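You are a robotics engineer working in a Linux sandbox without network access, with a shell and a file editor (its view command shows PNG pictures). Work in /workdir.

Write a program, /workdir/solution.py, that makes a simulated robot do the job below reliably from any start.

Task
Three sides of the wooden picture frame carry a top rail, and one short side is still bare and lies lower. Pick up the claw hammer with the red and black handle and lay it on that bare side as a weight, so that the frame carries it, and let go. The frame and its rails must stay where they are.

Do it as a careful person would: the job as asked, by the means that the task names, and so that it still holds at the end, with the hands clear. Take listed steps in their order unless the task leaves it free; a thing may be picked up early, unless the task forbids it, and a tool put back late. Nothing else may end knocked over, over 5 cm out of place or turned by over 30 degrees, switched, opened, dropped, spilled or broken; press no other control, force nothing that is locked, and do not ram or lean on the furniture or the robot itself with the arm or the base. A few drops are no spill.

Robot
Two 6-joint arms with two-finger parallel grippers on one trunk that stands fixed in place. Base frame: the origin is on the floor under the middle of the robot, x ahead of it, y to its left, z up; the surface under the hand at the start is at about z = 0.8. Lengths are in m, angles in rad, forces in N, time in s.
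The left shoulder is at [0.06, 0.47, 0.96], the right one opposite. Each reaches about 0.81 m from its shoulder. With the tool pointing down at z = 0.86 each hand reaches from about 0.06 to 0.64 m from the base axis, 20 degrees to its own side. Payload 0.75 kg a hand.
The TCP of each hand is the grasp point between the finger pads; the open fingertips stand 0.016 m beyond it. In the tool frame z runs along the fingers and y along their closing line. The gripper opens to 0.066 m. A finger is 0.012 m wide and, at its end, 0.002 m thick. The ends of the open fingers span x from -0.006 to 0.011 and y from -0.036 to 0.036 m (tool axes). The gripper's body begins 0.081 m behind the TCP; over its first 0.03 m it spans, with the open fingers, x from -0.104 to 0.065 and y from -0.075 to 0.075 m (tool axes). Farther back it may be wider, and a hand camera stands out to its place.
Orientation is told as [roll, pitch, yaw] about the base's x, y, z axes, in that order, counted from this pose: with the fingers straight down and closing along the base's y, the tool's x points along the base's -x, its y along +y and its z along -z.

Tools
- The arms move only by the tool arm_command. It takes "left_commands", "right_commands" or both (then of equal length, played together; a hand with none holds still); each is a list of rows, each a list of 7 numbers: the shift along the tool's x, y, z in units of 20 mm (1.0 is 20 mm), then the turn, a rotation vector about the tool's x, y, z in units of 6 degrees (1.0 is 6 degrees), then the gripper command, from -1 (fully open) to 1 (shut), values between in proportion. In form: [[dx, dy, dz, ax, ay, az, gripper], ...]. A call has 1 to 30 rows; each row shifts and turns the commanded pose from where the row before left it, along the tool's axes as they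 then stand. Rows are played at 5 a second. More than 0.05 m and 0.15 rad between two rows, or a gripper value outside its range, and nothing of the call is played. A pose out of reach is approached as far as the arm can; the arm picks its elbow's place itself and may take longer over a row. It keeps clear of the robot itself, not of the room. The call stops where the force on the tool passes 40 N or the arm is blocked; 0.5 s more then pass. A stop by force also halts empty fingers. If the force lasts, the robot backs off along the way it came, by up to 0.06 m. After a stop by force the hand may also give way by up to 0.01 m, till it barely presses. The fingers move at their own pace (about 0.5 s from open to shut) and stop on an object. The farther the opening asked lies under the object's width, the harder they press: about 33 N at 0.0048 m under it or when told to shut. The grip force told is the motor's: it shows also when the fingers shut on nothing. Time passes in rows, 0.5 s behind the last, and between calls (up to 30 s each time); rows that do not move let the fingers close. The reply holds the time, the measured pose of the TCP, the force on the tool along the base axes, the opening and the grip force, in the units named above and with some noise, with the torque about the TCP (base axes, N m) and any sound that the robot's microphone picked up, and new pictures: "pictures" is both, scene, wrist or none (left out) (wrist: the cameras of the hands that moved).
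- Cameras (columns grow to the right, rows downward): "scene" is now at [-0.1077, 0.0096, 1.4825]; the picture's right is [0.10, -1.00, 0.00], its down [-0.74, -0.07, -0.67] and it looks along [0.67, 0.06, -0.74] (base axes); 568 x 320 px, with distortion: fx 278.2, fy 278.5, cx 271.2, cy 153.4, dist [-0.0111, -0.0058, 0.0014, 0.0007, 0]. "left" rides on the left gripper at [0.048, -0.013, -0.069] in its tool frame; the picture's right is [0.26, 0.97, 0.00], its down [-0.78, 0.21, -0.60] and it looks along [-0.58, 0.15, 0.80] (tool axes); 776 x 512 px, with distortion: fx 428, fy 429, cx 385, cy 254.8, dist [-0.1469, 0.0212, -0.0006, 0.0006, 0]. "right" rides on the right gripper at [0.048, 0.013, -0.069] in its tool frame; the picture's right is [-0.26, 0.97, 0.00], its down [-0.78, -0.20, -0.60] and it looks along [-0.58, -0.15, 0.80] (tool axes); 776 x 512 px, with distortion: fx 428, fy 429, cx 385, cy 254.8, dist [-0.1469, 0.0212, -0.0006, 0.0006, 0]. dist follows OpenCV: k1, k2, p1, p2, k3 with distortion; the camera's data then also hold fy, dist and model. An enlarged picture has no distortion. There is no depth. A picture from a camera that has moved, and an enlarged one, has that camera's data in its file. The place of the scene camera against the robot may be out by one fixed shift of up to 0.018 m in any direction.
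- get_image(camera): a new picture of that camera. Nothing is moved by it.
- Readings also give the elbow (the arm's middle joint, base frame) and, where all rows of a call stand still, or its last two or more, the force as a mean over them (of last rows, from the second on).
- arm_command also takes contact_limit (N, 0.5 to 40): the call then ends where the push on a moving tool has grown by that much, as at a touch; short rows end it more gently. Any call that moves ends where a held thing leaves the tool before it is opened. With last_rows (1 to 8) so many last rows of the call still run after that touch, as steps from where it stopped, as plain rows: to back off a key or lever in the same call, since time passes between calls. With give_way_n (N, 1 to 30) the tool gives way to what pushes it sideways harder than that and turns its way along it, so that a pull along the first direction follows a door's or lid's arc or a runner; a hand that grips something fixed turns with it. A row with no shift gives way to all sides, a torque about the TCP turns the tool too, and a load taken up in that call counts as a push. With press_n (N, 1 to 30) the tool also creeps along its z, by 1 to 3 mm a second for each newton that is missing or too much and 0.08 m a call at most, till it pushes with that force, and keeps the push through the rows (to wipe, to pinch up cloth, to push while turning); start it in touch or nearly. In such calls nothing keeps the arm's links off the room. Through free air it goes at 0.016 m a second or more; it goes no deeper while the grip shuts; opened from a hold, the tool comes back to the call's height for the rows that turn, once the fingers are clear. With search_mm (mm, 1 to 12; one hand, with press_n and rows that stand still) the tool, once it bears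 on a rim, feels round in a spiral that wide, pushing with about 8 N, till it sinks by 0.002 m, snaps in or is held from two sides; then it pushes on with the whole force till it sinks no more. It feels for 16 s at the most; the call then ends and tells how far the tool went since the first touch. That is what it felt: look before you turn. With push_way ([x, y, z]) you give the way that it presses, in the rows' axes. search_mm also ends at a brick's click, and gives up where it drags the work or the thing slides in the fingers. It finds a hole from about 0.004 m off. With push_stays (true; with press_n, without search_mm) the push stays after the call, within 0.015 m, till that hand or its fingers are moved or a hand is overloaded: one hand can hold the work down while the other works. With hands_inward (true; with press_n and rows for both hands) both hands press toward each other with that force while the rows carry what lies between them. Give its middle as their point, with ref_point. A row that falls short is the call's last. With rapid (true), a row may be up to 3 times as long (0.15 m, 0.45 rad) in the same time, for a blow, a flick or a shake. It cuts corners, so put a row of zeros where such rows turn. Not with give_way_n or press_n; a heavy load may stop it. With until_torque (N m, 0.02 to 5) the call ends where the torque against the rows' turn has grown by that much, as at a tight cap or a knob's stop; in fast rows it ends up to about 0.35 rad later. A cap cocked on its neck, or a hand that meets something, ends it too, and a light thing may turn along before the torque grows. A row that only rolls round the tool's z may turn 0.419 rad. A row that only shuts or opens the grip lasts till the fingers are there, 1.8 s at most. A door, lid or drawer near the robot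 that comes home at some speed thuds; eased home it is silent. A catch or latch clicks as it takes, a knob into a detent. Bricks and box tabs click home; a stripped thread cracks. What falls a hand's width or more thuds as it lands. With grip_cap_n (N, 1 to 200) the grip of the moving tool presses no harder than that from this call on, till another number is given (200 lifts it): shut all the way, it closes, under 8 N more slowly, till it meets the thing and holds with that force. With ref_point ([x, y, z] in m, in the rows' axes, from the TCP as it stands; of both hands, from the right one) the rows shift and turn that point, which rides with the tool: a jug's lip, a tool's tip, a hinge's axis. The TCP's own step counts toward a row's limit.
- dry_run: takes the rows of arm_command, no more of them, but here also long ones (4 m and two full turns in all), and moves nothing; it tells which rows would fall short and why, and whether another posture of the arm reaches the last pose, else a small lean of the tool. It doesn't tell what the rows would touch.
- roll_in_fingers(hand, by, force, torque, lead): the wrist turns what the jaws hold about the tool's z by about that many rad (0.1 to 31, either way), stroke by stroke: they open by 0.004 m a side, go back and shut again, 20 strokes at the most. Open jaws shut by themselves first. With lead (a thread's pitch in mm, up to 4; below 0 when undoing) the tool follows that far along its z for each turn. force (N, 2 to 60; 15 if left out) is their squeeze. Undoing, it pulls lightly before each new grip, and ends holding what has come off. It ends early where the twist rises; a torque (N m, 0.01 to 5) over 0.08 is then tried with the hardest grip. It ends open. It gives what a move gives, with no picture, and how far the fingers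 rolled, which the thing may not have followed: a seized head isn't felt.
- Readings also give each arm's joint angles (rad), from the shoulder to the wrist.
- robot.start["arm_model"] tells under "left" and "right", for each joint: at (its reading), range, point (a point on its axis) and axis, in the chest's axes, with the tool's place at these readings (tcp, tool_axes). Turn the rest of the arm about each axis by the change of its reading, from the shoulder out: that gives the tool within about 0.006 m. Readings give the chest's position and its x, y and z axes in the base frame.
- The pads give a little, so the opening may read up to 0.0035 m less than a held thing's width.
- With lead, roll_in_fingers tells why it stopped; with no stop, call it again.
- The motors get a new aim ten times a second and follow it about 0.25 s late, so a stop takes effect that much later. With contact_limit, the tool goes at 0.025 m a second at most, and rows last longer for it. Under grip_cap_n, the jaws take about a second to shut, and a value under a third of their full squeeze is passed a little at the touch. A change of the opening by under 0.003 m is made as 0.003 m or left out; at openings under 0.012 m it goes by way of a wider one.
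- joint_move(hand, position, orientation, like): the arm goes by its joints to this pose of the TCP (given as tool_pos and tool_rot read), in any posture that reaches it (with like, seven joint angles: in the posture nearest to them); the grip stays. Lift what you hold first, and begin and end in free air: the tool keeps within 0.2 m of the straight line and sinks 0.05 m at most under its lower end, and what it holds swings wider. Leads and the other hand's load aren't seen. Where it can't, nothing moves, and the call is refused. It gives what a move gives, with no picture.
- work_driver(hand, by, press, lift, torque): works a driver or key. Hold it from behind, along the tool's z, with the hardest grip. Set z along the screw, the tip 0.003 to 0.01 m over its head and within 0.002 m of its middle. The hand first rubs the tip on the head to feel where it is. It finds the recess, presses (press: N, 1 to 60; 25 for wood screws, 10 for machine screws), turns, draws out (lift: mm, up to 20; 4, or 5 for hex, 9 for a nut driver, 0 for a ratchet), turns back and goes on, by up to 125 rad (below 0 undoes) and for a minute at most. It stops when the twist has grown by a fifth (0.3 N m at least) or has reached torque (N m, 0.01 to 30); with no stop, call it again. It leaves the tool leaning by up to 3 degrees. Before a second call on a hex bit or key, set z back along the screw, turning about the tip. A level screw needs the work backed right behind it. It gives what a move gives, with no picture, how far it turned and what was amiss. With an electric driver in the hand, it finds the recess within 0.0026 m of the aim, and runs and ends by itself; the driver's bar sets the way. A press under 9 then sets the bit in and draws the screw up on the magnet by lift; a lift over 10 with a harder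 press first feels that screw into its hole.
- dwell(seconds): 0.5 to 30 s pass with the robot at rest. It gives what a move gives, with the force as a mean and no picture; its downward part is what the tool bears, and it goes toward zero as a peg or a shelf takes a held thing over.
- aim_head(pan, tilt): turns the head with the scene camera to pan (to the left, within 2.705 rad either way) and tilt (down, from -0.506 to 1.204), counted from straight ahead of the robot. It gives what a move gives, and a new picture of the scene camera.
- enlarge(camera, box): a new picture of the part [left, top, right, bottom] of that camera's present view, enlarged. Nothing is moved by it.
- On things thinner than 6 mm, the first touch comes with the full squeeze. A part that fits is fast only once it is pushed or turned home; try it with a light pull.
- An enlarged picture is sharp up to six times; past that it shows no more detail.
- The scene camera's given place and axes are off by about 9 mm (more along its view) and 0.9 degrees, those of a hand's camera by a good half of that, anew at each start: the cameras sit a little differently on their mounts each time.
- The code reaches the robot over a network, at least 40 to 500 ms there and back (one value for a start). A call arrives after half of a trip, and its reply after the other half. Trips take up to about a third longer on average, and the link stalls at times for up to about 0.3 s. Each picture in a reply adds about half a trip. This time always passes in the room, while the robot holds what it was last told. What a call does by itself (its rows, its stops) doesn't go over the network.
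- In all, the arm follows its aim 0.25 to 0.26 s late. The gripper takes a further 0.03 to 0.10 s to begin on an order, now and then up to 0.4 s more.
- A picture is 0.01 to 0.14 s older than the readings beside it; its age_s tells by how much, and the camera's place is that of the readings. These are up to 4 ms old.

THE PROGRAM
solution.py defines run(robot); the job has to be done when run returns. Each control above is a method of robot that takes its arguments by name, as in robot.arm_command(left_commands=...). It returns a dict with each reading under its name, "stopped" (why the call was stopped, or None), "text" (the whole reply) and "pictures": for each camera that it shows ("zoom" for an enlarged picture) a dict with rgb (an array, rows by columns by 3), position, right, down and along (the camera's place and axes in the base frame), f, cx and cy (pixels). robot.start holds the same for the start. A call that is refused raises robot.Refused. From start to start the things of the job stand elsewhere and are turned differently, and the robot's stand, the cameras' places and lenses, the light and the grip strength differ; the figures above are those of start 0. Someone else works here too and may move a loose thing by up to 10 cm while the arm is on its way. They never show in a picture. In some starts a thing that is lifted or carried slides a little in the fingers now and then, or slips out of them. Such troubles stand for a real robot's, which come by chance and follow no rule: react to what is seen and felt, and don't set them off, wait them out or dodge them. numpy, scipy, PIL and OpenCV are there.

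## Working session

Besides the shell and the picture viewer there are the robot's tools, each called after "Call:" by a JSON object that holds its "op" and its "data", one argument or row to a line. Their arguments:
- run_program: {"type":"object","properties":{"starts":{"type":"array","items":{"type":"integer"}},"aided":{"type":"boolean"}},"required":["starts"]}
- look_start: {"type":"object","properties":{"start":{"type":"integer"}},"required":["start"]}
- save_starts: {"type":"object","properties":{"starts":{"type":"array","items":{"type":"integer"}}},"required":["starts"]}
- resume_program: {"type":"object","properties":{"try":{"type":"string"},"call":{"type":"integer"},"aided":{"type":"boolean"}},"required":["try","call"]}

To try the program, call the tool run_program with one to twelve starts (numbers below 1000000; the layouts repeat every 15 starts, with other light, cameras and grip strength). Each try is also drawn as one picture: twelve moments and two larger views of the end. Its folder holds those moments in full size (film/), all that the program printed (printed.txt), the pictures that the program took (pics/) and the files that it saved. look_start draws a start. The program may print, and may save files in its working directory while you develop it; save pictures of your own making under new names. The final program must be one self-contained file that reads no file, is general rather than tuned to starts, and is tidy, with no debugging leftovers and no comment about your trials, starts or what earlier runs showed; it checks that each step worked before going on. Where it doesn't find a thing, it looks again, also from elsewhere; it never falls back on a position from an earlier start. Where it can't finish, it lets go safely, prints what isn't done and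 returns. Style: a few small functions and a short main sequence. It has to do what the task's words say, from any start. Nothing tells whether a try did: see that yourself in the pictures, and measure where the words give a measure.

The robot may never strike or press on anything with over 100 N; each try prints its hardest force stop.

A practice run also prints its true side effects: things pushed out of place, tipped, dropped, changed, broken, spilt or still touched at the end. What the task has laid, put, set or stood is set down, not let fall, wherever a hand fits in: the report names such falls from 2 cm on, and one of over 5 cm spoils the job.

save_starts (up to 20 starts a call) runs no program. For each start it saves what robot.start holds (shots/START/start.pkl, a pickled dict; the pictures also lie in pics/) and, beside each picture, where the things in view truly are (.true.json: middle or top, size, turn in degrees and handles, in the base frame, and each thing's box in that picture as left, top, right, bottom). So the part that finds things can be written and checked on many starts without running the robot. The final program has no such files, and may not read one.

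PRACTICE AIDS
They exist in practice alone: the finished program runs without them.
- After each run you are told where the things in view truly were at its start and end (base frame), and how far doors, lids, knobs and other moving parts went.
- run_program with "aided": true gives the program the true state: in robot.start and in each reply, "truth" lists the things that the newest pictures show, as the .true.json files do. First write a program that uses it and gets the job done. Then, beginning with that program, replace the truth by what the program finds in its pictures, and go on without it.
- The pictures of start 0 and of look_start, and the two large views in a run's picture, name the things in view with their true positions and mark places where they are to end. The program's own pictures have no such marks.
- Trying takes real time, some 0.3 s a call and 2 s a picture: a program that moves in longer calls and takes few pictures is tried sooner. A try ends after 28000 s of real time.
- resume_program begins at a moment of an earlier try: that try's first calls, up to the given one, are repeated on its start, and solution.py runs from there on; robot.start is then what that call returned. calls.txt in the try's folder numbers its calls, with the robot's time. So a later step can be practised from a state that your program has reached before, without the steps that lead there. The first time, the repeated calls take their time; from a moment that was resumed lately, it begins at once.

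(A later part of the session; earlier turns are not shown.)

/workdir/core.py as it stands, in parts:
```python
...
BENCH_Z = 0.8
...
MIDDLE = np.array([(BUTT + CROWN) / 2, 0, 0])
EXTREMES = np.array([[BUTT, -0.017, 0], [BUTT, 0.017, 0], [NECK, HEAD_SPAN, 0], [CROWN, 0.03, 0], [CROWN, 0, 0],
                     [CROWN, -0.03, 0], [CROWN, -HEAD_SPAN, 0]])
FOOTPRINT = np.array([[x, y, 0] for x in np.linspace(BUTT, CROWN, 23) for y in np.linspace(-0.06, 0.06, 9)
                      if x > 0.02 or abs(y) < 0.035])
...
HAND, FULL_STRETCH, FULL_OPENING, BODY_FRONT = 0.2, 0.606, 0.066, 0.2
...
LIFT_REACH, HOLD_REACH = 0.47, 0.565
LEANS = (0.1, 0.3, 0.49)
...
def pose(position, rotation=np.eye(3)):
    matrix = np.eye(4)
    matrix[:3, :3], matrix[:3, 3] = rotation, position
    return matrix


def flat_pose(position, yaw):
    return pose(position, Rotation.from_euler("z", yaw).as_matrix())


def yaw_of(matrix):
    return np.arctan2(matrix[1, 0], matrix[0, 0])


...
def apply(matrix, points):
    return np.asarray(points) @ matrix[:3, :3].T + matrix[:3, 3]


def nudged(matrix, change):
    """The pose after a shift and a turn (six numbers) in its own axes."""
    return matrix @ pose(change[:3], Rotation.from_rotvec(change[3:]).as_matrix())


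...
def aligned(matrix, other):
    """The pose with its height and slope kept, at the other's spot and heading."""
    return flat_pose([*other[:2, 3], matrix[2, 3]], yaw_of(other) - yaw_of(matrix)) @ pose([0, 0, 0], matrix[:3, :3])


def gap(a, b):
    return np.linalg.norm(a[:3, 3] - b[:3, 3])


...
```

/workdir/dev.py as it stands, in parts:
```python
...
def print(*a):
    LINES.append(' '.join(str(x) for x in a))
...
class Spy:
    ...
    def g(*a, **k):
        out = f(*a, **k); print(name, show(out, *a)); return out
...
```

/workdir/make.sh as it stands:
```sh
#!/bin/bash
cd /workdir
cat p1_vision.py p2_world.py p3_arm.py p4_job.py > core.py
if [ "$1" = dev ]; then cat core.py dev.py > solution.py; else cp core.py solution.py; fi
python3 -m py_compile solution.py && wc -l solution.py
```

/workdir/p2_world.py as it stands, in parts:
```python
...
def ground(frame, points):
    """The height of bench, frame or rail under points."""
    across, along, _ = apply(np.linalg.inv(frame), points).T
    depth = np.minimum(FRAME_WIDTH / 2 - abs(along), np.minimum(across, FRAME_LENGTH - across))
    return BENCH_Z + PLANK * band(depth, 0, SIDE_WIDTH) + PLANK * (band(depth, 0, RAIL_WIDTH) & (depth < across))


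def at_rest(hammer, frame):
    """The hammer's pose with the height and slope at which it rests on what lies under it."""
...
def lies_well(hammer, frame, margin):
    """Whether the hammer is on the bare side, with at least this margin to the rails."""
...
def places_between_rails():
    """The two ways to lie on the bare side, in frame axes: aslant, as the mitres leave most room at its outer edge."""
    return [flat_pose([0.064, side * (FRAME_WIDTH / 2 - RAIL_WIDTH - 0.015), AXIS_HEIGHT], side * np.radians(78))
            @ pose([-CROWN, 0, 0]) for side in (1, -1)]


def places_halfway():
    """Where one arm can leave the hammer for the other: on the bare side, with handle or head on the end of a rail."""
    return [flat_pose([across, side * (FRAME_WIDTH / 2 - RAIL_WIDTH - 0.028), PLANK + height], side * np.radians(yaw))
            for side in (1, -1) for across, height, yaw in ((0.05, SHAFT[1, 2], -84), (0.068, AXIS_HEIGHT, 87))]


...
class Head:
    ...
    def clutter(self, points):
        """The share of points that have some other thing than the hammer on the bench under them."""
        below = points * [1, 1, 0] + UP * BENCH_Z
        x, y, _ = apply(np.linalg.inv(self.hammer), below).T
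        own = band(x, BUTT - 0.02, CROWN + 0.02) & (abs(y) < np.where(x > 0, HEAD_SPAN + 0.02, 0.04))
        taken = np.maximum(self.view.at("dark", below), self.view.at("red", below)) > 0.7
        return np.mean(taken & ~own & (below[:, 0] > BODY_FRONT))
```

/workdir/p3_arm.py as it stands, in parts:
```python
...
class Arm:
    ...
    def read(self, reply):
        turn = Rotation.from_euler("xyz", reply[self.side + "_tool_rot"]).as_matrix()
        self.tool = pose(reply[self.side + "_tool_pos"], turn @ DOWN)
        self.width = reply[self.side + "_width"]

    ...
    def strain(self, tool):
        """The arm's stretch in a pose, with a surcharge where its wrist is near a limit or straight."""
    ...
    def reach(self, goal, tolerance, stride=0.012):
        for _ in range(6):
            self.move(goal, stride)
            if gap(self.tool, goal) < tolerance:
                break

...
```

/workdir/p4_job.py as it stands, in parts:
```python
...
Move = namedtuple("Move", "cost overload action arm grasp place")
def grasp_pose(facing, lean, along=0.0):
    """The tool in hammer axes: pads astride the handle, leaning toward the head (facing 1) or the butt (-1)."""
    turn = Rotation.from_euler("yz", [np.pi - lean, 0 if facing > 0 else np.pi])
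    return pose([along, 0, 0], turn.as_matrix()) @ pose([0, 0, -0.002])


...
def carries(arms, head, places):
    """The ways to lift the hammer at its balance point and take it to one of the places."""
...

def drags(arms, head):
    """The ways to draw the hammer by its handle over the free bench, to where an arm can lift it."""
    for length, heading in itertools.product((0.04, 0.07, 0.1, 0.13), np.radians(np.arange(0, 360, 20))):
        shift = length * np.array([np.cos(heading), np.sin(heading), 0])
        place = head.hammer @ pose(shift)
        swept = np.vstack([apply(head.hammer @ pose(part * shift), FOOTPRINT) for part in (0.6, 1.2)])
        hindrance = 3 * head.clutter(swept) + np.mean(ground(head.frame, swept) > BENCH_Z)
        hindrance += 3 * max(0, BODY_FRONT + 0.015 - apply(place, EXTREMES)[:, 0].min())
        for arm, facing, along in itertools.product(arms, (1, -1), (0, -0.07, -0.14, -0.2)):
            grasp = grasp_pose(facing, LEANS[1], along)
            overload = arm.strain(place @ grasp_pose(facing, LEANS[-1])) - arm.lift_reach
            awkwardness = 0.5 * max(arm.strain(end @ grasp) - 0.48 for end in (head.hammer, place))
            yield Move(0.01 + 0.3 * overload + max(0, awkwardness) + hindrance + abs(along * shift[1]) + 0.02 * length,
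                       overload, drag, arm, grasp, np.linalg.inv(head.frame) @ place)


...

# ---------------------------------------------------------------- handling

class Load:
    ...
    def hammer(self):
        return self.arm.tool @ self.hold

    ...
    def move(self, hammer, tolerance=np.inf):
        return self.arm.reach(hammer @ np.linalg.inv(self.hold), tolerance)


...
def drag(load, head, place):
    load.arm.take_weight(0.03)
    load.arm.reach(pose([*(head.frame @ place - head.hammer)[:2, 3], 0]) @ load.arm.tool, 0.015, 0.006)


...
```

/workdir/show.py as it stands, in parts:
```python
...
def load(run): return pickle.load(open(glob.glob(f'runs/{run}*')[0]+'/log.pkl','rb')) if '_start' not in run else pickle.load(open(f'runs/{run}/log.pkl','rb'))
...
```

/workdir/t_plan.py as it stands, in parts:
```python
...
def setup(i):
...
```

```bash
cd /workdir && python3 - <<'E'
s=open('p4_job.py').read()
a=s.index('def drags('); b=s.index('# ---------------------------------------------------------------- handling')
s=s[:a]+'''def hindrance(head, change):
    """How much is in the way if the hammer is slid and turned over the bench: other things, the frame, the robot."""
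    swept = np.vstack([apply(nudged(head.hammer, part * change), FOOTPRINT) for part in (0.4, 0.8, 1.15)])
    nearest = apply(nudged(head.hammer, change), EXTREMES)[:, 0].min()
    return 3 * head.clutter(swept) + np.mean(ground(head.frame, swept) > BENCH_Z) + 3 * max(0, BODY_FRONT + 0.015 - nearest)


def drags(arms, head, places):
    """The ways to slide the hammer by its handle to a spot from where it can be carried to one of the places."""
    grasps = [grasp_pose(facing, lean) for facing in (1, -1) for lean in LEANS]
    onward = [(arm, grasp, min(arm.strain(head.frame @ place @ grasp) for place in places) - HOLD_REACH)
              for arm in arms for grasp in grasps]
    for length, heading, turn in itertools.product((0.03, 0.07, 0.1, 0.13), np.radians(range(0, 360, 20)), (0, -0.7, 0.7)):
        change = np.array([length * np.cos(heading), length * np.sin(heading), 0, 0, 0, turn])
        spot = nudged(head.hammer, change)
        overload = min(max(arm.strain(spot @ grasp) - arm.lift_reach, far) for arm, grasp, far in onward)
        cost = 0.015 + 0.4 * overload + hindrance(head, change) + 0.02 * length + 0.005 * abs(turn)
        for arm, facing, along in itertools.product(arms, (1, -1), (0,) if turn else (0, -0.07, -0.14, -0.2)):
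            grasp = grasp_pose(facing, LEANS[1], along)
            stretch = max(0.48, arm.strain(head.hammer @ grasp), arm.strain(spot @ grasp)) - 0.48
            yield Move(cost + 0.3 * stretch + abs(along * change[1]), overload, drag, arm, grasp,
                       np.linalg.inv(head.frame) @ spot)


def plan(arms, head):
    """The next move: onto the bare side if an arm reaches that far, else halfway, else to a handier spot."""
    goals = places_between_rails()
    halfway = [place for place in places_halfway() if gap(head.frame @ place, head.hammer) > 0.03]
    moves = []
    for places in (goals, halfway):
        moves.append(min(carries(arms, head, places), key=lambda move: (move.overload > 0, move.cost)))
        if moves[-1].overload <= 0:
            return moves[-1]
    return min(*moves, *drags(arms, head, goals + halfway), key=lambda move: move.cost)


'''+s[b:]
s=s.replace("load.arm.reach(pose([*(head.frame @ place - head.hammer)[:2, 3], 0]) @ load.arm.tool, 0.015, 0.006)",
"load.arm.reach(aligned(head.hammer, head.frame @ place) @ np.linalg.inv(head.hammer) @ load.arm.tool, 0.015, 0.008)")
open('p4_job.py','w').write(s)
E
./make.sh dev && python3 t_plan.py
cat > t_cover.py <<'E'
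exec(open('t_plan.py').read().split("if __name__")[0])
from multiprocessing import Pool
def one(a):
    i,seed=a; rng=np.random.default_rng(seed*100+i)
    arms,h=setup(i)
    for _ in range(100):
        t=rng.uniform(0,2*np.pi); r=rng.uniform(0.05,0.1)
        H=pose([r*np.cos(t),r*np.sin(t),0])@h.hammer@pose(MIDDLE)@flat_pose([0,0,0],rng.uniform(-.3,.3))@pose(-MIDDLE)
        P=apply(H,EXTREMES)
        if (ground(h.frame,np.vstack([P,apply(H,FOOTPRINT*[1,.4,1])]))==BENCH_Z).all() and P[:,0].min()>h.frame[0,3]-0.04 and h.clutter(apply(H,FOOTPRINT))<0.02: break
    h.hammer=H; out='%d %s %.0f:'%(i,H[:2,3].round(2),np.degrees(yaw_of(H))); worst=-1
    for k in range(7):
        m=plan(arms,h); p=h.frame@m.place; g=m.grasp
        out+=' %s%s[%.2f>%.2f %.3f]'%(m.action.__name__[0],m.arm.side[0],m.arm.strain(h.hammer@g),m.arm.strain(p@g),m.overload)
        if m.action is carry: worst=max(worst,m.overload)
        if lies_well(p,h.frame,0.01): break
        h.hammer=at_rest(p,h.frame)
    return k+1,worst,out
with Pool(8) as P: R_=P.map(one,[(i,s) for i in (0,1,2,3,4,6,7,9,10,11,12,13) for s in range(12)])
print(np.bincount([r[0] for r in R_]))
for r in R_:
    if r[0]>3 or r[1]>0: print(r[2])
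E
nproc; OMP_NUM_THREADS=1 timeout 550 python3 t_cover.py
```

```text
812 solution.py
0 [ 0.301 -0.288] -144
    drag right -1 0.30 -0.07 [ 0.358 -0.247] -144 strain 0.445 0.440 over 0.015 cost 0.022 n 3 t 0.4
    drag right -1 0.30 0.00 [ 0.333 -0.264] 176 strain 0.445 0.440 over -0.030 cost 0.007 n 5 t 0.3
    carry right 1 0.49 -0.00 [0.327 0.09 ] 82 strain 0.440 0.533 over -0.028 cost -0.023 n 11 t 0.1
    carry left -1 0.30 0.00 [0.333 0.288] 76 strain 0.440 0.440 over -0.030 cost -0.028 n 6 t 0.0
1 [ 0.298 -0.312] -89
    carry right 1 0.49 -0.00 [0.277 0.14 ] 82 strain 0.440 0.557 over -0.004 cost 0.002 n 18 t 0.1
    carry left 1 0.30 -0.00 [0.283 0.338] 76 strain 0.440 0.440 over -0.030 cost -0.028 n 6 t 0.0
2 [ 0.309 -0.404] -88
    carry right -1 0.49 0.00 [0.328 0.093] -80 strain 0.440 0.551 over -0.009 cost -0.004 n 13 t 0.0
3 [ 0.555 -0.104] -5
    drag right 1 0.30 -0.14 [ 0.473 -0.161] -5 strain 0.487 0.440 over -0.008 cost 0.025 n 4 t 0.3
    carry right 1 0.49 -0.00 [0.277 0.14 ] 82 strain 0.451 0.557 over -0.004 cost 0.000 n 10 t 0.1
    carry left 1 0.30 -0.00 [0.283 0.338] 76 strain 0.440 0.440 over -0.030 cost -0.028 n 6 t 0.0
4 [ 0.322 -0.318] -109
    carry right -1 0.49 0.00 [0.295 0.089] -89 strain 0.440 0.524 over -0.030 cost -0.025 n 11 t 0.1
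    carry left 1 0.30 -0.00 [0.278 0.143] -80 strain 0.440 0.440 over -0.030 cost -0.029 n 3 t 0.0
6 [ 0.535 -0.234] -46
    drag right 1 0.30 -0.00 [ 0.468 -0.251] -46 strain 0.518 0.453 over -0.008 cost 0.024 n 3 t 0.4
    carry right 1 0.49 -0.00 [0.277 0.14 ] 82 strain 0.447 0.557 over -0.004 cost 0.001 n 14 t 0.1
    carry left 1 0.30 -0.00 [0.283 0.338] 76 strain 0.440 0.440 over -0.030 cost -0.028 n 6 t 0.0
7 [ 0.487 -0.326] -82
    carry right -1 0.49 0.00 [0.295 0.089] -89 strain 0.444 0.524 over -0.026 cost -0.021 n 12 t 0.1
    carry left 1 0.30 -0.00 [0.278 0.143] -80 strain 0.440 0.440 over -0.030 cost -0.029 n 3 t 0.0
9 [ 0.308 -0.36 ] -123
    carry right -1 0.49 0.00 [0.328 0.093] -80 strain 0.453 0.551 over -0.009 cost -0.004 n 12 t 0.0
10 [ 0.57  -0.132] -3
    drag right 1 0.30 -0.14 [ 0.474 -0.162] -3 strain 0.468 0.440 over -0.022 cost 0.013 n 4 t 0.3
    carry right 1 0.49 -0.00 [0.277 0.09 ] 82 strain 0.448 0.511 over -0.022 cost -0.017 n 10 t 0.1
    carry left -1 0.30 0.00 [0.283 0.288] 76 strain 0.440 0.440 over -0.030 cost -0.028 n 6 t 0.0
11 [ 0.608 -0.165] 6
    drag right 1 0.30 -0.14 [ 0.479 -0.178] 6 strain 0.453 0.440 over -0.030 cost 0.006 n 4 t 0.3
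    carry right 1 0.49 -0.00 [0.277 0.09 ] 82 strain 0.440 0.511 over -0.030 cost -0.026 n 9 t 0.1
    carry left -1 0.30 0.00 [0.283 0.288] 76 strain 0.440 0.440 over -0.030 cost -0.028 n 6 t 0.0
12 [ 0.543 -0.158] 4
    drag right 1 0.30 -0.07 [ 0.473 -0.163] 4 strain 0.468 0.440 over -0.030 cost 0.006 n 3 t 0.4
    carry right 1 0.49 -0.00 [0.277 0.09 ] 82 strain 0.440 0.511 over -0.030 cost -0.026 n 9 t 0.1
    carry left -1 0.30 0.00 [0.283 0.288] 76 strain 0.440 0.440 over -0.030 cost -0.028 n 6 t 0.0
13 [ 0.474 -0.387] -91
    carry right -1 0.49 0.00 [0.278 0.093] -80 strain 0.440 0.527 over -0.030 cost -0.025 n 13 t 0.0
2
[ 0 27 49 62  6]
3 [ 0.61 -0.05] 5: dr[0.49>0.44 0.017] dr[0.46>0.44 -0.008] cr[0.46>0.56 -0.004] cl[0.44>0.44 -0.030]
3 [ 0.58 -0.05] -5: dr[0.52>0.44 0.010] cr[0.48>0.56 0.010] cl[0.44>0.44 -0.030]
3 [ 0.64 -0.05] 5: dr[0.51>0.44 0.042] dr[0.49>0.44 -0.008] cr[0.45>0.56 -0.004] cl[0.44>0.44 -0.030]
6 [ 0.48 -0.22] -44: cr[0.48>0.56 0.007] cl[0.44>0.44 -0.030]
10 [ 0.66 -0.13] 5: dr[0.47>0.44 0.025] dr[0.47>0.44 -0.030] cr[0.44>0.51 -0.030] cl[0.44>0.44 -0.030]
11 [ 0.66 -0.1 ] 9: dr[0.47>0.44 0.031] dr[0.47>0.44 -0.030] cr[0.44>0.51 -0.030] cl[0.44>0.44 -0.030]
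11 [ 0.64 -0.12] 6: dr[0.46>0.44 0.017] dr[0.46>0.44 -0.030] cr[0.44>0.51 -0.030] cl[0.44>0.44 -0.030]
11 [ 0.68 -0.2 ] -2: dr[0.45>0.44 0.010] dr[0.45>0.44 -0.030] cr[0.44>0.51 -0.030] cl[0.44>0.44 -0.030]
```

Call:
{"op": "run_program", "data": {
  "starts": [1,3,4,2],
  "aided": true
}}

```text
start 1: the program ran to its end; ended at 200 s after 128 calls; force stops 0; side effects: none; picture: runs/009_start1/film.png
truly, at the start (base frame, m): claw hammer middle [0.3, -0.217, 0.813], turned -89.0 degrees; frame front side top [0.271, 0.266, 0.813], turned -92.0 degrees; long mitred rail middle [0.513, 0.065, 0.819], turned -2.0 degrees; picture frame middle [0.526, 0.255, 0.806], turned -90.0 degrees; sheet sander switch middle [0.531, -0.513, 0.969], slid to 0.0 (shut 0.0, open 0.01); long mitred rail middle [0.538, 0.443, 0.819], turned 177.0 degrees
truly, at the end (base frame, m): claw hammer middle [0.258, 0.24, 0.826], turned 75.0 degrees; frame front side top [0.272, 0.265, 0.813], turned -92.0 degrees; sheet sander switch middle [0.531, -0.513, 0.969], slid to 0.0 (shut 0.0, open 0.01); pliers middle [0.284, -0.52, 0.808], turned -52.0 degrees; knotty offcut middle [0.27, 0.605, 0.806], turned -89.0 degrees; rear paper clamp middle [0.469, -0.553, 0.819], turned to -0.0 degrees (shut 0.0, open 70.0); belt sander plug middle [0.343, 0.707, 0.812], turned 162.0 degrees; sheet sander middle [0.525, -0.52, 0.883], turned 52.0 degrees; long mitred rail middle [0.538, 0.443, 0.819], turned 177.0 degrees; belt sander cord middle [0.461, 0.781, 0.809]; front paper clamp middle [0.581, -0.41, 0.819], turned to -0.0 degrees (shut 0.0, open 70.0)
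truly, parts that move: sheet sander switch slides from 0 (shut) to 10 (open) mm: 0 at the start, 0 to 0 on the way, 0 at the end; rear paper clamp turns from 0 (shut) to 70 (open) degrees: -0 at the start, -0 to -0 on the way, -0 at the end; front paper clamp turns from 0 (shut) to 70 (open) degrees: -0 at the start, -0 to -0 on the way, -0 at the end
plan carry right facing 1 lean 0.49 along -0.00 to (272 132 834 y81.8 p0.0) strain 0.440 0.547 over -0.013
plan carry left facing -1 lean 0.30 along 0.00 to (280 330 826 y75.8 p-0.0) strain 0.440 0.440 over -0.030
Looking again: the hammer slipped out of the fingers.
plan carry left facing -1 lean 0.30 along 0.00 to (280 330 826 y75.8 p-0.0) strain 0.440 0.440 over -0.030
Done: the hammer lies on the frame's bare side.
FINAL (52 66 13 y77.0 p0.0) clear [19.  47.9 80.7 34.6 21.4 28.2 37. ] TRUE (286 331 826 y75.0 p0.0) tilt 1 z[0.811, 0.841]

start 3: the program ran to its end; ended at 279 s after 158 calls; force stops 0; side effects: none; picture: runs/009_start3/film.png
truly, at the start (base frame, m): claw hammer middle [0.461, -0.092, 0.813], turned -5.0 degrees; frame front side top [0.271, 0.266, 0.813], turned -92.0 degrees; picture frame middle [0.526, 0.255, 0.806], turned -90.0 degrees; long mitred rail middle [0.513, 0.065, 0.819], turned -2.0 degrees; long mitred rail middle [0.538, 0.443, 0.819], turned 177.0 degrees
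truly, at the end (base frame, m): claw hammer middle [0.408, -0.168, 0.813], turned -4.0 degrees; frame front side top [0.271, 0.266, 0.813], turned -92.0 degrees; sheet sander switch middle [0.531, -0.513, 0.969], slid to 0.0 (shut 0.0, open 0.01); pliers middle [0.285, -0.52, 0.808], turned -52.0 degrees; knotty offcut middle [0.27, 0.605, 0.806], turned -89.0 degrees; belt sander plug middle [0.343, 0.708, 0.812], turned 162.0 degrees; rear paper clamp middle [0.47, -0.553, 0.819], turned to -0.0 degrees (shut 0.0, open 70.0); sheet sander middle [0.525, -0.52, 0.883], turned 52.0 degrees; long mitred rail middle [0.538, 0.443, 0.819], turned 177.0 degrees; belt sander cord middle [0.46, 0.781, 0.809]; front paper clamp middle [0.581, -0.41, 0.819], turned to -0.0 degrees (shut 0.0, open 70.0)
truly, parts that move: rear paper clamp turns from 0 (shut) to 70 (open) degrees: -0 at the start, -0 to -0 on the way, -0 at the end; front paper clamp turns from 0 (shut) to 70 (open) degrees: -0 at the start, -0 to -0 on the way, -0 at the end; sheet sander switch slides from 0 (shut) to 10 (open) mm: 0 at the start, 0 to 0 on the way, 0 at the end
plan drag right facing 1 lean 0.30 along -0.14 to (496 -195 813 y-5.0 p-0.0) strain 0.478 0.440 over -0.017
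plan carry right facing 1 lean 0.49 along -0.00 to (276 131 834 y82.0 p0.0) strain 0.452 0.549 over -0.012
Looking again: the hammer isn't where it was seen.
plan carry right facing 1 lean 0.49 along -0.00 to (276 131 834 y82.0 p0.0) strain 0.452 0.549 over -0.012
Looking again: the hammer isn't where it was seen.
plan carry right facing 1 lean 0.49 along -0.00 to (276 131 834 y82.0 p0.0) strain 0.452 0.549 over -0.012
Looking again: the hammer isn't where it was seen.
plan carry right facing 1 lean 0.49 along -0.00 to (276 131 834 y82.0 p0.0) strain 0.452 0.549 over -0.012
Looking again: the hammer isn't where it was seen.
plan carry right facing 1 lean 0.49 along -0.00 to (276 131 834 y82.0 p0.0) strain 0.452 0.549 over -0.012
Looking again: the hammer isn't where it was seen.
plan carry right facing 1 lean 0.49 along -0.00 to (276 131 834 y82.0 p0.0) strain 0.452 0.549 over -0.012
Looking again: the hammer isn't where it was seen.
plan carry right facing 1 lean 0.49 along -0.00 to (276 131 834 y82.0 p0.0) strain 0.452 0.549 over -0.012
Looking again: the hammer isn't where it was seen.
plan carry right facing 1 lean 0.49 along -0.00 to (276 131 834 y82.0 p0.0) strain 0.452 0.549 over -0.012
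Looking again: the hammer isn't where it was seen.
plan carry right facing 1 lean 0.49 along -0.00 to (276 131 834 y82.0 p0.0) strain 0.452 0.549 over -0.012
Looking again: the hammer isn't where it was seen.
plan carry right facing 1 lean 0.49 along -0.00 to (276 131 834 y82.0 p0.0) strain 0.452 0.549 over -0.012
Looking again: the hammer isn't where it was seen.
plan carry right facing 1 lean 0.49 along -0.00 to (276 131 834 y82.0 p0.0) strain 0.452 0.549 over -0.012
Looking again: the hammer isn't where it was seen.
plan carry right facing 1 lean 0.49 along -0.00 to (276 131 834 y82.0 p0.0) strain 0.452 0.549 over -0.012
Looking again: the hammer isn't where it was seen.
plan carry right facing 1 lean 0.49 along -0.00 to (276 131 834 y82.0 p0.0) strain 0.452 0.549 over -0.012
Looking again: the hammer isn't where it was seen.
Not done: the hammer doesn't lie on the frame's bare side.
FINAL (287 -436 0 y-2.0 p0.0) clear [-174.1 -150.9 -214.1 -254.2 -284.1 -314.1 -353.1] TRUE (503 -178 813 y-4.0 p0.0) tilt 1 z[0.798, 0.828]

start 4: the program ran to its end; ended at 155 s after 112 calls; force stops 0; side effects: none; picture: runs/009_start4/film.png
truly, at the start (base frame, m): claw hammer middle [0.356, -0.229, 0.813], turned -109.0 degrees; frame front side top [0.271, 0.216, 0.813], turned -92.0 degrees; long mitred rail middle [0.513, 0.015, 0.819], turned -2.0 degrees; picture frame middle [0.526, 0.205, 0.806], turned -90.0 degrees; long mitred rail middle [0.538, 0.393, 0.819], turned 177.0 degrees
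truly, at the end (base frame, m): claw hammer middle [0.273, 0.235, 0.826], turned -80.0 degrees; frame front side top [0.271, 0.216, 0.813], turned -92.0 degrees; sheet sander switch middle [0.531, -0.563, 0.969], slid to 0.0 (shut 0.0, open 0.01); pliers middle [0.285, -0.57, 0.808], turned -52.0 degrees; knotty offcut middle [0.27, 0.555, 0.806], turned -89.0 degrees; belt sander plug middle [0.343, 0.658, 0.812], turned 162.0 degrees; rear paper clamp middle [0.47, -0.603, 0.819], turned to -0.0 degrees (shut 0.0, open 70.0); sheet sander middle [0.525, -0.57, 0.883], turned 52.0 degrees; belt sander cord middle [0.46, 0.731, 0.809]; black dust bag middle [0.266, 0.842, 0.819]; long mitred rail middle [0.538, 0.393, 0.819], turned 177.0 degrees; front paper clamp middle [0.581, -0.46, 0.819], turned to -0.0 degrees (shut 0.0, open 70.0)
truly, parts that move: sheet sander switch slides from 0 (shut) to 10 (open) mm: 0 at the start, 0 to 0 on the way, 0 at the end; rear paper clamp turns from 0 (shut) to 70 (open) degrees: -0 at the start, -0 to -0 on the way, -0 at the end; front paper clamp turns from 0 (shut) to 70 (open) degrees: -0 at the start, -0 to -0 on the way, -0 at the end
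plan carry right facing -1 lean 0.49 along 0.00 to (292 79 839 y-89.7 p-0.0) strain 0.440 0.513 over -0.030
plan carry left facing 1 lean 0.30 along -0.00 to (276 134 826 y-80.7 p-0.0) strain 0.440 0.440 over -0.030
Looking again: the hammer slipped out of the fingers.
plan carry left facing 1 lean 0.30 along -0.00 to (276 134 826 y-80.7 p-0.0) strain 0.440 0.440 over -0.030
Done: the hammer lies on the frame's bare side.
FINAL (58 -75 13 y-78.0 p0.0) clear [45.5 17.  56.6 19.1 12.9 25.6 46.8] TRUE (286 141 826 y-80.0 p0.0) tilt 1 z[0.811, 0.841]

start 2: the program ran to its end; ended at 125 s after 78 calls; force stops 0; side effects: none; picture: runs/009_start2/film.png
truly, at the start (base frame, m): claw hammer middle [0.309, -0.309, 0.813], turned -88.0 degrees; frame front side top [0.321, 0.166, 0.813], turned -92.0 degrees; sheet sander switch middle [0.581, -0.613, 0.969], slid to 0.0 (shut 0.0, open 0.01); sheet sander middle [0.575, -0.62, 0.883], turned 52.0 degrees; pliers middle [0.334, -0.62, 0.808], turned -52.0 degrees; front paper clamp middle [0.631, -0.51, 0.819], turned to -0.0 degrees (shut 0.0, open 70.0); rear paper clamp middle [0.519, -0.653, 0.819], turned to -0.0 degrees (shut 0.0, open 70.0); long mitred rail middle [0.563, -0.035, 0.819], turned -2.0 degrees; picture frame middle [0.576, 0.155, 0.806], turned -90.0 degrees
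truly, at the end (base frame, m): claw hammer middle [0.325, 0.193, 0.826], turned -81.0 degrees; frame front side top [0.321, 0.166, 0.813], turned -92.0 degrees; knotty offcut middle [0.32, 0.505, 0.806], turned -89.0 degrees; pliers middle [0.334, -0.62, 0.808], turned -52.0 degrees; belt sander plug middle [0.393, 0.607, 0.812], turned 162.0 degrees; sheet sander switch middle [0.581, -0.613, 0.969], slid to 0.0 (shut 0.0, open 0.01); black dust bag middle [0.316, 0.792, 0.819]; rear paper clamp middle [0.519, -0.653, 0.819], turned to -0.0 degrees (shut 0.0, open 70.0); sheet sander middle [0.575, -0.62, 0.883], turned 52.0 degrees; belt sander cord middle [0.51, 0.681, 0.809]
truly, parts that move: sheet sander switch slides from 0 (shut) to 10 (open) mm: 0 at the start, 0 to 0 on the way, 0 at the end; front paper clamp turns from 0 (shut) to 70 (open) degrees: -0 at the start, -0 to -0 on the way, -0 at the end; rear paper clamp turns from 0 (shut) to 70 (open) degrees: -0 at the start, -0 to -0 on the way, -0 at the end
plan carry right facing -1 lean 0.49 along 0.00 to (331 94 826 y-80.4 p-0.0) strain 0.440 0.553 over -0.007
Looking again: the hammer slipped out of the fingers.
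plan carry right facing -1 lean 0.49 along 0.00 to (331 95 826 y-80.4 p0.0) strain 0.440 0.553 over -0.007
Done: the hammer lies on the frame's bare side.
FINAL (58 -67 13 y-79.0 p0.0) clear [36.   7.8 63.1 26.2 20.5 32.1 53.9] TRUE (336 99 826 y-81.0 p0.0) tilt 1 z[0.811, 0.841]
```

```bash
cd /workdir && cat > tr.sh <<'E'
#!/bin/bash
# compact trace: tr.sh RUN [from-regex] [n]
f=$(ls -d runs/$1*)/trace.txt
awk -v p="${2:-.}" '$0 ~ p {f=1} f' $f | grep -v -E "^best_match|^fit_outline" | sed -E 's/ +/ /g; s/\[ /[/g; s/stopped in row ([0-9]+).*(passed its limit|changed by|held thing|blocked)[^[]*/r\1 \2/; s/ p0.0\) tilt/) t/; s/TRUE //; s/ g[0-9]+//' | awk '/^ err/{printf " |%s", $0; next} {printf "\n%s", $0}' | cut -c1-200 | head -${3:-80}
E
chmod +x tr.sh; ./tr.sh 009_start1 "^plan" 135 | grep -v "^watch"
```

```text
plan carry right facing 1 lean 0.49 along -0.00 to (272 132 834 y81.8 p0.0) strain 0.440 0.547 over -0.013
 #9 t22 r 15r p [294. -242.3 941.1] F [-7.6 -8.7 -1.1] w66.0 (298 -312 813 y-89.0) t 1 z[0.798, 0.828]  | err [4.1 -6.3 1.1] [-0.6 0.4 -0.1] D 0.381
 #11 t26 r 11r p [303.4 -312.1 894.8] F [-0.8 -1.3 3.5] w66.0 (298 -312 813 y-89.0) t 1 z[0.798, 0.828]  | err [2.4 6.6 3.6] [1. -0.8 -0.3] D 0.365
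 #13 t28 r 5r p [302.7 -317. 871.9] F [-2. -1.1 3.6] w66.0 (298 -312 813 y-89.0) t 1 z[0.798, 0.828]  | err [-0.7 -1.4 -0.2] [-0.3 0.1 0. ] D 0.359
 #14 t29 r 3r p [303.7 -315.7 861.8] F [2.3 2.1 5.5] w66.0 (298 -312 813 y-89.0) t 1 z[0.798, 0.828]  | err [0.3 -0.1 0.7] [-0.3 0. -0.1] D 0.359
 #15 t31 r 3r p [303. -315.4 852.5] F [3.4 2.2 6.3] w66.0 (298 -312 813 y-89.0) t 1 z[0.798, 0.828]  | err [-0.4 0.2 1.4] [0.2 -0.2 0.1] D 0.355
 #16 t34 r 11r CL p [303.5 -315.2 821.6] F [1.5 1.7 5.5] w66.0 (298 -312 813 y-89.0) t 1 z[0.798, 0.828] 
 #17 t36 r 4r p [303.5 -315.2 821.3] F [-4.1 -2.8 6.9] w23.4 (299 -312 813 y-89.0) t 1 z[0.798, 0.828] 
 #19 t38 r 4r p [304.8 -313.4 826.5] F [9.6 10.5 -13.8] w23.7 (300 -310 816 y-90.0) t 1 z[0.799, 0.833]  | err [-4.1 -3.8 -11.8] [-1.6 1.7 -0. ] D 0.351
 #20 t40 r 6r p [302.5 -317.9 873.2] F [-1.5 -0.5 -17.4] w23.7 (297 -315 854 y-89.0) t 6 z[0.821, 0.887]  | err [-1. -2.7 -3.1] [-0. 0.3 0.5] D 0.358
 #22 t43 r 7r p [316.1 -299.1 877. ] F [2.2 1.2 -13.2] w23.7 (311 -295 867 y-80.0) t 1 z[0.849, 0.884]  | err [-2.4 -2.1 0.1] [-0.5 0. -0.6] D 0.362
 #23 t45 r 6r p [333.7 -275.9 886.7] F [-8.1 -9.3 -5.2] w23.7 (329 -271 879 y-69.0) t 1 z[0.863, 0.894]  | err [1. 1.7 9.8] [1.2 -1.1 -0.2] D 0.375
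 #25 t47 r 6r p [347.3 -253.5 878.2] F [-9.3 -11.7 -4.6] w23.7 (343 -249 863 y-59.0) t 4 z[0.838, 0.888]  | err [-0.5 0.3 0.3] [0.3 0.2 -0.2] D 0.390
 #26 t49 r 5r p [381.8 -228.5 877.4] F [-11.7 -10.1 -3.9] w23.7 (377 -225 855 y-49.0) t 6 z[0.823, 0.887]  | err [-1.1 0.7 -0.5] [-0.1 0.2 0.3] D 0.417
 #28 t52 r 6r p [413. -202.4 882.8] F [-11.8 -10.8 -5. ] w23.7 (409 -197 866 y-38.0) t 4 z[0.842, 0.89]  | err [-0. 0.1 -1.3] [-0.6 0. 0.1] D 0.446
 #29 t54 r 5r p [435.4 -173.2 883.5] F [-12.3 -12.3 -5.1] w23.7 (430 -170 868 y-29.0) t 4 z[0.845, 0.89]  | err [-0.7 0.3 -0.6] [-0.2 0.4 -0.2] D 0.470
 #31 t56 r 5r p [454.1 -145.7 884.9] F [-14. -13.7 -4.2] w23.7 (449 -141 868 y-19.0) t 4 z[0.844, 0.892]  | err [2.8 -2.4 0.6] [-0.1 -0.3 -0.4] D 0.491
 #32 t58 r 5r p [459.3 -109.9 884.5] F [-14.2 -17.2 -6.2] w23.7 (455 -106 868 y-8.0) t 4 z[0.844, 0.892]  | err [-0.2 2.1 0.2] [0.3 -0. 0.5] D 0.508
 #34 t60 r 5r p [461.2 -81.8 884. ] F [-15.2 -17.8 -6.8] w23.7 (457 -79 867 y1.0) t 4 z[0.842, 0.892]  | err [0.2 -1.4 -0.7] [-0. 0.1 -0.1] D 0.522
 #35 t62 r 5r p [458.5 -48.3 884.3] F [-16.8 -19.9 -7.8] w23.7 (454 -46 867 y11.0) t 5 z[0.841, 0.894]  | err [-0.7 0.3 -0.4] [-0.1 0. 0.1] D 0.538
 #37 t64 r 5r p [450. -16.7 884.2] F [-16.2 -23.1 -8.1] w23.7 (446 -14 868 y21.0) t 5 z[0.841, 0.894]  | err [0. -0.2 -0.3] [-0.1 0. 0. ] D 0.551
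 #38 t66 r 5r p [432. 14.5 884.2] F [-15.9 -23.9 -7.7] w23.7 (428 17 867 y31.0) t 5 z[0.839, 0.895]  | err [-0.4 0.6 -0.3] [0.1 -0.2 -0.2] D 0.559
 #40 t68 r 5r p [408.1 42.3 882.8] F [-10.7 -17.7 -5.3] w23.7 (405 44 866 y41.0) t 6 z[0.837, 0.895]  | err [-0. -0.6 -1.1] [-0.4 -0.4 0.1] D 0.566
 #41 t70 r 5r p [377.7 69.3 885.1] F [-16.8 -28.6 -8.1] w23.7 (375 71 868 y51.0) t 5 z[0.84, 0.897]  | err [0.7 -0.5 1.2] [-0.2 0.3 0.2] D 0.571
 #43 t72 r 5r p [340.4 94.1 882.6] F [-14.9 -30.2 -9.2] w23.7 (336 96 866 y62.0) t 6 z[0.836, 0.895]  | err [0.2 -0.6 -1.3] [-0.1 -0.3 0.1] D 0.575
 #44 t74 r 5r p [299.1 115.3 885.7] F [-12.4 -29.2 -9. ] w23.7 (296 118 869 y71.0) t 6 z[0.839, 0.899]  | err [-0.2 -1.2 1.8] [-0.2 -0.3 -0. ] D 0.578
 #46 t77 r 5r p [275.6 135.1 882.7] F [-12. -34.9 -9.5] w23.7 (273 137 866 y81.0) t 6 z[0.835, 0.896]  | err [1.6 -0.4 -1.1] [0.3 -0. -0.5] D 0.588
follow_frame (227 259 813 y-2.2 p0.0)
locate None hammer (268 129 867 y79.9 p1.7) (272 137 866 y81.0) t 6 z[0.834, 0.897]
 #51 t80 r 3r p [276.7 140.2 885.2] F [-13.4 -33.4 -9.2] w23.7 (272 142 871 y84.0) t 5 z[0.845, 0.896]  | err [-2.8 1.7 -0.2] [-0.2 0.2 0.4] D 0.600
locate None hammer (270 133 869 y82.7 p0.5) (272 142 871 y84.0) t 5 z[0.845, 0.896]
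 #54 t82 r 2r p [280.3 138.1 877.4] F [-11.3 -31.3 -7.2] w23.7 (277 140 864 y83.0) t 5 z[0.841, 0.888]  | err [0.6 -0.6 -0.7] [-0.1 0. 0.6] D 0.600
locate None hammer (273 131 861 y82.2 p-0.4) (277 140 864 y83.0) t 5 z[0.84, 0.887]
 #57 t84 r 2r p [281.5 140.7 874.2] F [3.3 9.4 -0.6] w23.7 (278 143 860 y83.0) t 5 z[0.834, 0.886]  | err [1.3 1.9 2. ] [0.4 -0.2 0.2] D 0.600
locate None hammer (274 134 858 y81.9 p0.2) (278 143 860 y83.0) t 5 z[0.834, 0.885]
 #60 t87 r 2r p [280.3 136.2 853.9] F [8.9 23.3 -2.9] w23.7 (277 138 842 y82.0) t 4 z[0.82, 0.863]  | err [0.2 -2.2 -14.1] [-1.2 0.5 -0.7] D 0.597
 #61 t89 r 25r CL p [280.5 137.7 843.9] F [-7.6 -19. -4.5] w23.7 (278 140 836 y82.0) t 4 z[0.814, 0.857] STOP r8 changed by
 #62 t92 r 4r p [281. 137.4 843.1] F [-5.5 -14.4 -1.4] w51.6 (278 140 839 y82.0) t 5 z[0.811, 0.866] 
 #63 t94 r 11r p [280.2 139.3 927. ] F [-4.7 -12.6 0.3] w51.6 (278 140 839 y82.0) t 5 z[0.811, 0.866] 
 #64 t97 r 4r p [280.6 139.5 934.8] F [1.2 2.3 0.7] w65.7 (278 140 839 y82.0) t 5 z[0.811, 0.866] 
 #65 t103 r 25r p [278.3 -550.3 1112.3] F [-7.8 3.8 -10.7] w65.7 (278 140 839 y82.0) t 5 z[0.811, 0.866]  | err [-1.7 -0.6 -7.5] [0.9 0.5 0.1] D 0.424
survey frame (227 260 813 y-2.2 p-0.0) true (231 267 813 y-2.0 p0.0) hammer (270 130 830 y82.6 p-3.8) (278 140 839 y82.0) t 5 z[0.811, 0.866]
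plan carry left facing -1 lean 0.30 along 0.00 to (280 330 826 y75.8 p-0.0) strain 0.440 0.440 over -0.030
 #69 t110 l 17r p [283.9 229.5 950. ] F [-7.7 8.2 -1.4] w66.0 (278 140 839 y82.0) t 5 z[0.811, 0.866]  | err [1.7 5.8 -1.2] [0.9 0.1 0.6] D 0.369
 #71 t114 l 11r p [280.4 131. 903.9] F [-5.3 7.9 2.2] w66.0 (278 140 839 y82.0) t 5 z[0.811, 0.866]  | err [-0.6 -0.6 1.6] [0.1 -0.4 -0.2] D 0.371
 #73 t116 l 5r p [280.3 126.8 887.1] F [2.5 -1.1 6.3] w66.0 (278 140 839 y82.0) t 5 z[0.811, 0.866]  | err [1.9 -4.1 3.7] [-0.7 -0.2 -0.3] D 0.368
 #74 t118 l 4r p [277.8 130.3 873.3] F [2.5 0.2 3.7] w66.0 (278 140 839 y82.0) t 5 z[0.811, 0.866]  | err [-0.6 -0.6 0.9] [-0. 0.1 -0.2] D 0.362
 #75 t119 l 3r p [277.5 129.9 862.1] F [2.9 -0.8 5.3] w66.0 (278 140 839 y82.0) t 5 z[0.811, 0.866]  | err [-0.9 -1. -0.3] [0.2 -0.2 0.3] D 0.359
 #76 t122 l 10r CL p [277.3 130.3 833.4] F [2.8 -2.8 5.9] w66.0 (278 140 839 y82.0) t 5 z[0.811, 0.866] 
 #77 t124 l 4r p [277.2 130.9 832.7] F [-0.9 1.4 5.1] w22.2 (277 140 838 y82.0) t 5 z[0.81, 0.866] 
 #79 t126 l 5r p [277. 131. 836.9] F [9.5 -11.4 -13.6] w22.2 (277 140 842 y82.0) t 5 z[0.813, 0.872]  | err [-4.7 5.4 -20. ] [2.2 1.6 -0.3] D 0.351
 #80 t129 l 4r p [280. 131.9 873.4] F [-1.1 0.7 -0.4] w0.0 (279 144 838 y83.0) t 5 z[0.811, 0.866] STOP r4 held thing
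 #81 t131 l 8r p [278.2 133.9 940.7] F [-0.2 -0.4 -9. ] w0.0 (279 144 838 y83.0) t 5 z[0.811, 0.866] 
 #82 t133 l 4r p [279.3 133.8 942.8] F [3.3 -4.6 -5.6] w66.0 (279 144 838 y83.0) t 5 z[0.811, 0.866] 
Looking again: the hammer slipped out of the fingers.
 #83 t137 l 18r p [278.3 552.6 1115. ] F [-7.7 -4.3 -9.7] w66.0 (279 144 838 y83.0) t 5 z[0.811, 0.866]  | err [-1.7 2.5 -4.8] [-2.3 -1. -0.2] D 0.425
survey frame (227 259 813 y-2.2 p-0.0) true (231 267 813 y-2.0 p0.0) hammer (271 135 830 y83.9 p-3.7) (279 144 838 y83.0) t 5 z[0.811, 0.866]
plan carry left facing -1 lean 0.30 along 0.00 to (280 330 826 y75.8 p-0.0) strain 0.440 0.440 over -0.030
 #87 t145 l 16r p [281.5 233.2 950.2] F [-7.6 9.2 -0.6] w66.0 (279 144 838 y83.0) t 5 z[0.811, 0.866]  | err [0.3 4.9 -1.1] [1.4 0.1 0.4] D 0.367
 #89 t148 l 11r p [281.6 136.4 902.8] F [-5.4 7. 2. ] w66.0 (279 144 838 y83.0) t 5 z[0.811, 0.866]  | err [-0.4 0. 1. ] [0. 0.1 -0.4] D 0.367
 #91 t151 l 5r p [281.6 132.2 886.5] F [1.1 1.7 5.8] w66.0 (279 144 838 y83.0) t 5 z[0.811, 0.866]  | err [2.1 -3.4 3.5] [-0.7 -0.4 0. ] D 0.363
 #92 t152 l 4r p [279.1 135.1 871.8] F [0. 1. 5.1] w66.0 (279 144 838 y83.0) t 5 z[0.811, 0.866]  | err [-0.4 -0.5 -0.2] [-0.1 -0.1 0.2] D 0.357
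 #93 t154 l 3r p [279. 135.4 862. ] F [1.9 -1.8 6. ] w66.0 (279 144 838 y83.0) t 5 z[0.811, 0.866]  | err [-0.5 -0.2 0. ] [0.1 -0. 0. ] D 0.355
 #94 t156 l 10r CL p [279.5 135. 833. ] F [1.3 -3.2 5.3] w66.0 (279 144 838 y83.0) t 5 z[0.811, 0.866] 
 #95 t158 l 4r p [280.6 135.3 832.3] F [-0.8 0.5 4.7] w21.6 (281 144 838 y83.0) t 5 z[0.811, 0.866] 
 #97 t161 l 5r p [280.1 136. 835.6] F [6.5 -6.2 -16.4] w21.6 (280 145 842 y83.0) t 5 z[0.815, 0.869]  | err [-5. 5.9 -20.8] [2.6 2.1 -0.4] D 0.350
 #98 t162 l 4r p [279.4 138.9 867.2] F [1. -0.3 -16.1] w21.6 (280 149 866 y84.0) t 0 z[0.851, 0.881]  | err [-1.2 3.7 -2.7] [0.1 0.3 0.4] D 0.364
 #100 t165 l 4r p [281.2 169.7 874.9] F [9.5 -12.1 -12.6] w21.6 (282 179 875 y81.0) t 2 z[0.857, 0.894]  | err [1. -3.7 5.4] [-0.9 -0.8 -0.6] D 0.343
 #101 t166 l 5r p [278.9 208. 870.5] F [8. -8.1 -12.9] w21.6 (279 217 871 y80.0) t 1 z[0.854, 0.889]  | err [-0.9 -3.1 1. ] [-0.1 0.2 0.3] D 0.320
 #103 t169 l 5r p [278.5 249.3 869.8] F [11.1 -8.5 -10.9] w21.6 (278 257 872 y78.0) t 2 z[0.852, 0.891]  | err [-1. 0.9 0.4] [-0.3 0.2 -0.2] D 0.297
 #104 t171 l 5r p [279.6 284.9 871.4] F [10.8 -7.2 -13.1] w21.6 (279 291 874 y76.0) t 2 z[0.854, 0.894]  | err [0.5 -1.1 2. ] [-0.3 -0.2 0.3] D 0.281
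 #106 t173 l 5r p [279.2 324.6 870.1] F [13.1 -6.2 -10.6] w21.6 (279 330 874 y74.0) t 3 z[0.852, 0.896]  | err [0.5 1.1 0.7] [-0.5 0.2 -0. ] D 0.269
follow_frame (227 259 813 y-2.2 p-0.0)
locate None hammer (273 327 867 y74.8 p-1.0) (279 330 874 y74.0) t 3 z[0.852, 0.896]
 #111 t176 l 2r p [284. 326.9 868.8] F [-8.7 2.4 -3.9] w21.6 (284 332 871 y74.0) t 2 z[0.852, 0.891]  | err [-2.3 -1. 3.8] [-0.2 -0.7 -0.4] D 0.269
locate None hammer (279 328 865 y75.2 p-0.5) (285 332 871 y74.0) t 2 z[0.852, 0.891]
 #114 t178 l 2r p [286.8 328.5 860.8] F [-5.8 1.2 -1.6] w21.6 (287 334 863 y75.0) t 1 z[0.845, 0.881]  | err [1.6 0.1 3.1] [-0.2 -0.5 0.1] D 0.269
locate None hammer (281 330 857 y75.7 p-0.4) (287 334 863 y75.0) t 1 z[0.845, 0.881]
 #117 t181 l 2r p [288.9 329.3 853.5] F [2.3 -0.2 1. ] w21.6 (289 335 855 y75.0) t 1 z[0.838, 0.871]  | err [3.5 0.4 1.3] [-0.1 -0.5 0.3] D 0.268
locate None hammer (282 330 851 y76.3 p0.8) (289 335 855 y75.0) t 1 z[0.838, 0.871]
 #120 t183 l 2r p [286.5 327.5 845.8] F [0.8 -1.2 1.1] w21.6 (285 333 849 y75.0) t 2 z[0.829, 0.869]  | err [-0.3 -1.3 -0.8] [-0.1 0.1 -0.2] D 0.266
 #121 t185 l 22r CL p [287. 327. 830.7] F [-0.9 0.1 -1.9] w21.6 (286 332 835 y75.0) t 2 z[0.814, 0.856] STOP r8 changed by
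 #122 t187 l 4r p [284.6 326.8 831.3] F [-2.9 2. 1.7] w49.2 (286 331 826 y75.0) t 1 z[0.811, 0.841] 
 #123 t190 l 12r p [283. 326.3 943.3] F [-0.5 -1. -10. ] w49.5 (286 331 826 y75.0) t 1 z[0.811, 0.841] 
 #124 t192 l 4r p [283.6 326.9 944.9] F [5.4 -2.9 -3.4] w66.0 (286 331 826 y75.0) t 1 z[0.811, 0.841] 
 #125 t197 l 19r p [277.5 549.5 1120.4] F [-6. -3.4 -9.2] w66.0 (286 331 826 y75.0) t 1 z[0.811, 0.841]  | err [-2.5 -0.6 0.6] [-1. -0.8 -0.1] D 0.428
survey frame (228 259 813 y-2.2 p-0.0) true (232 266 813 y-2.0 p0.0) hammer (278 323 826 y75.4 p-0.0) (286 331 826 y75.0) t 1 z[0.811, 0.841]
Done: the hammer lies on the frame's bare side.
FINAL (52 66 13 y77.0 p0.0) clear [19. 47.9 80.7 34.6 21.4 28.2 37. ] (286 331 826 y75.0) t 1 z[0.811, 0.841]
```

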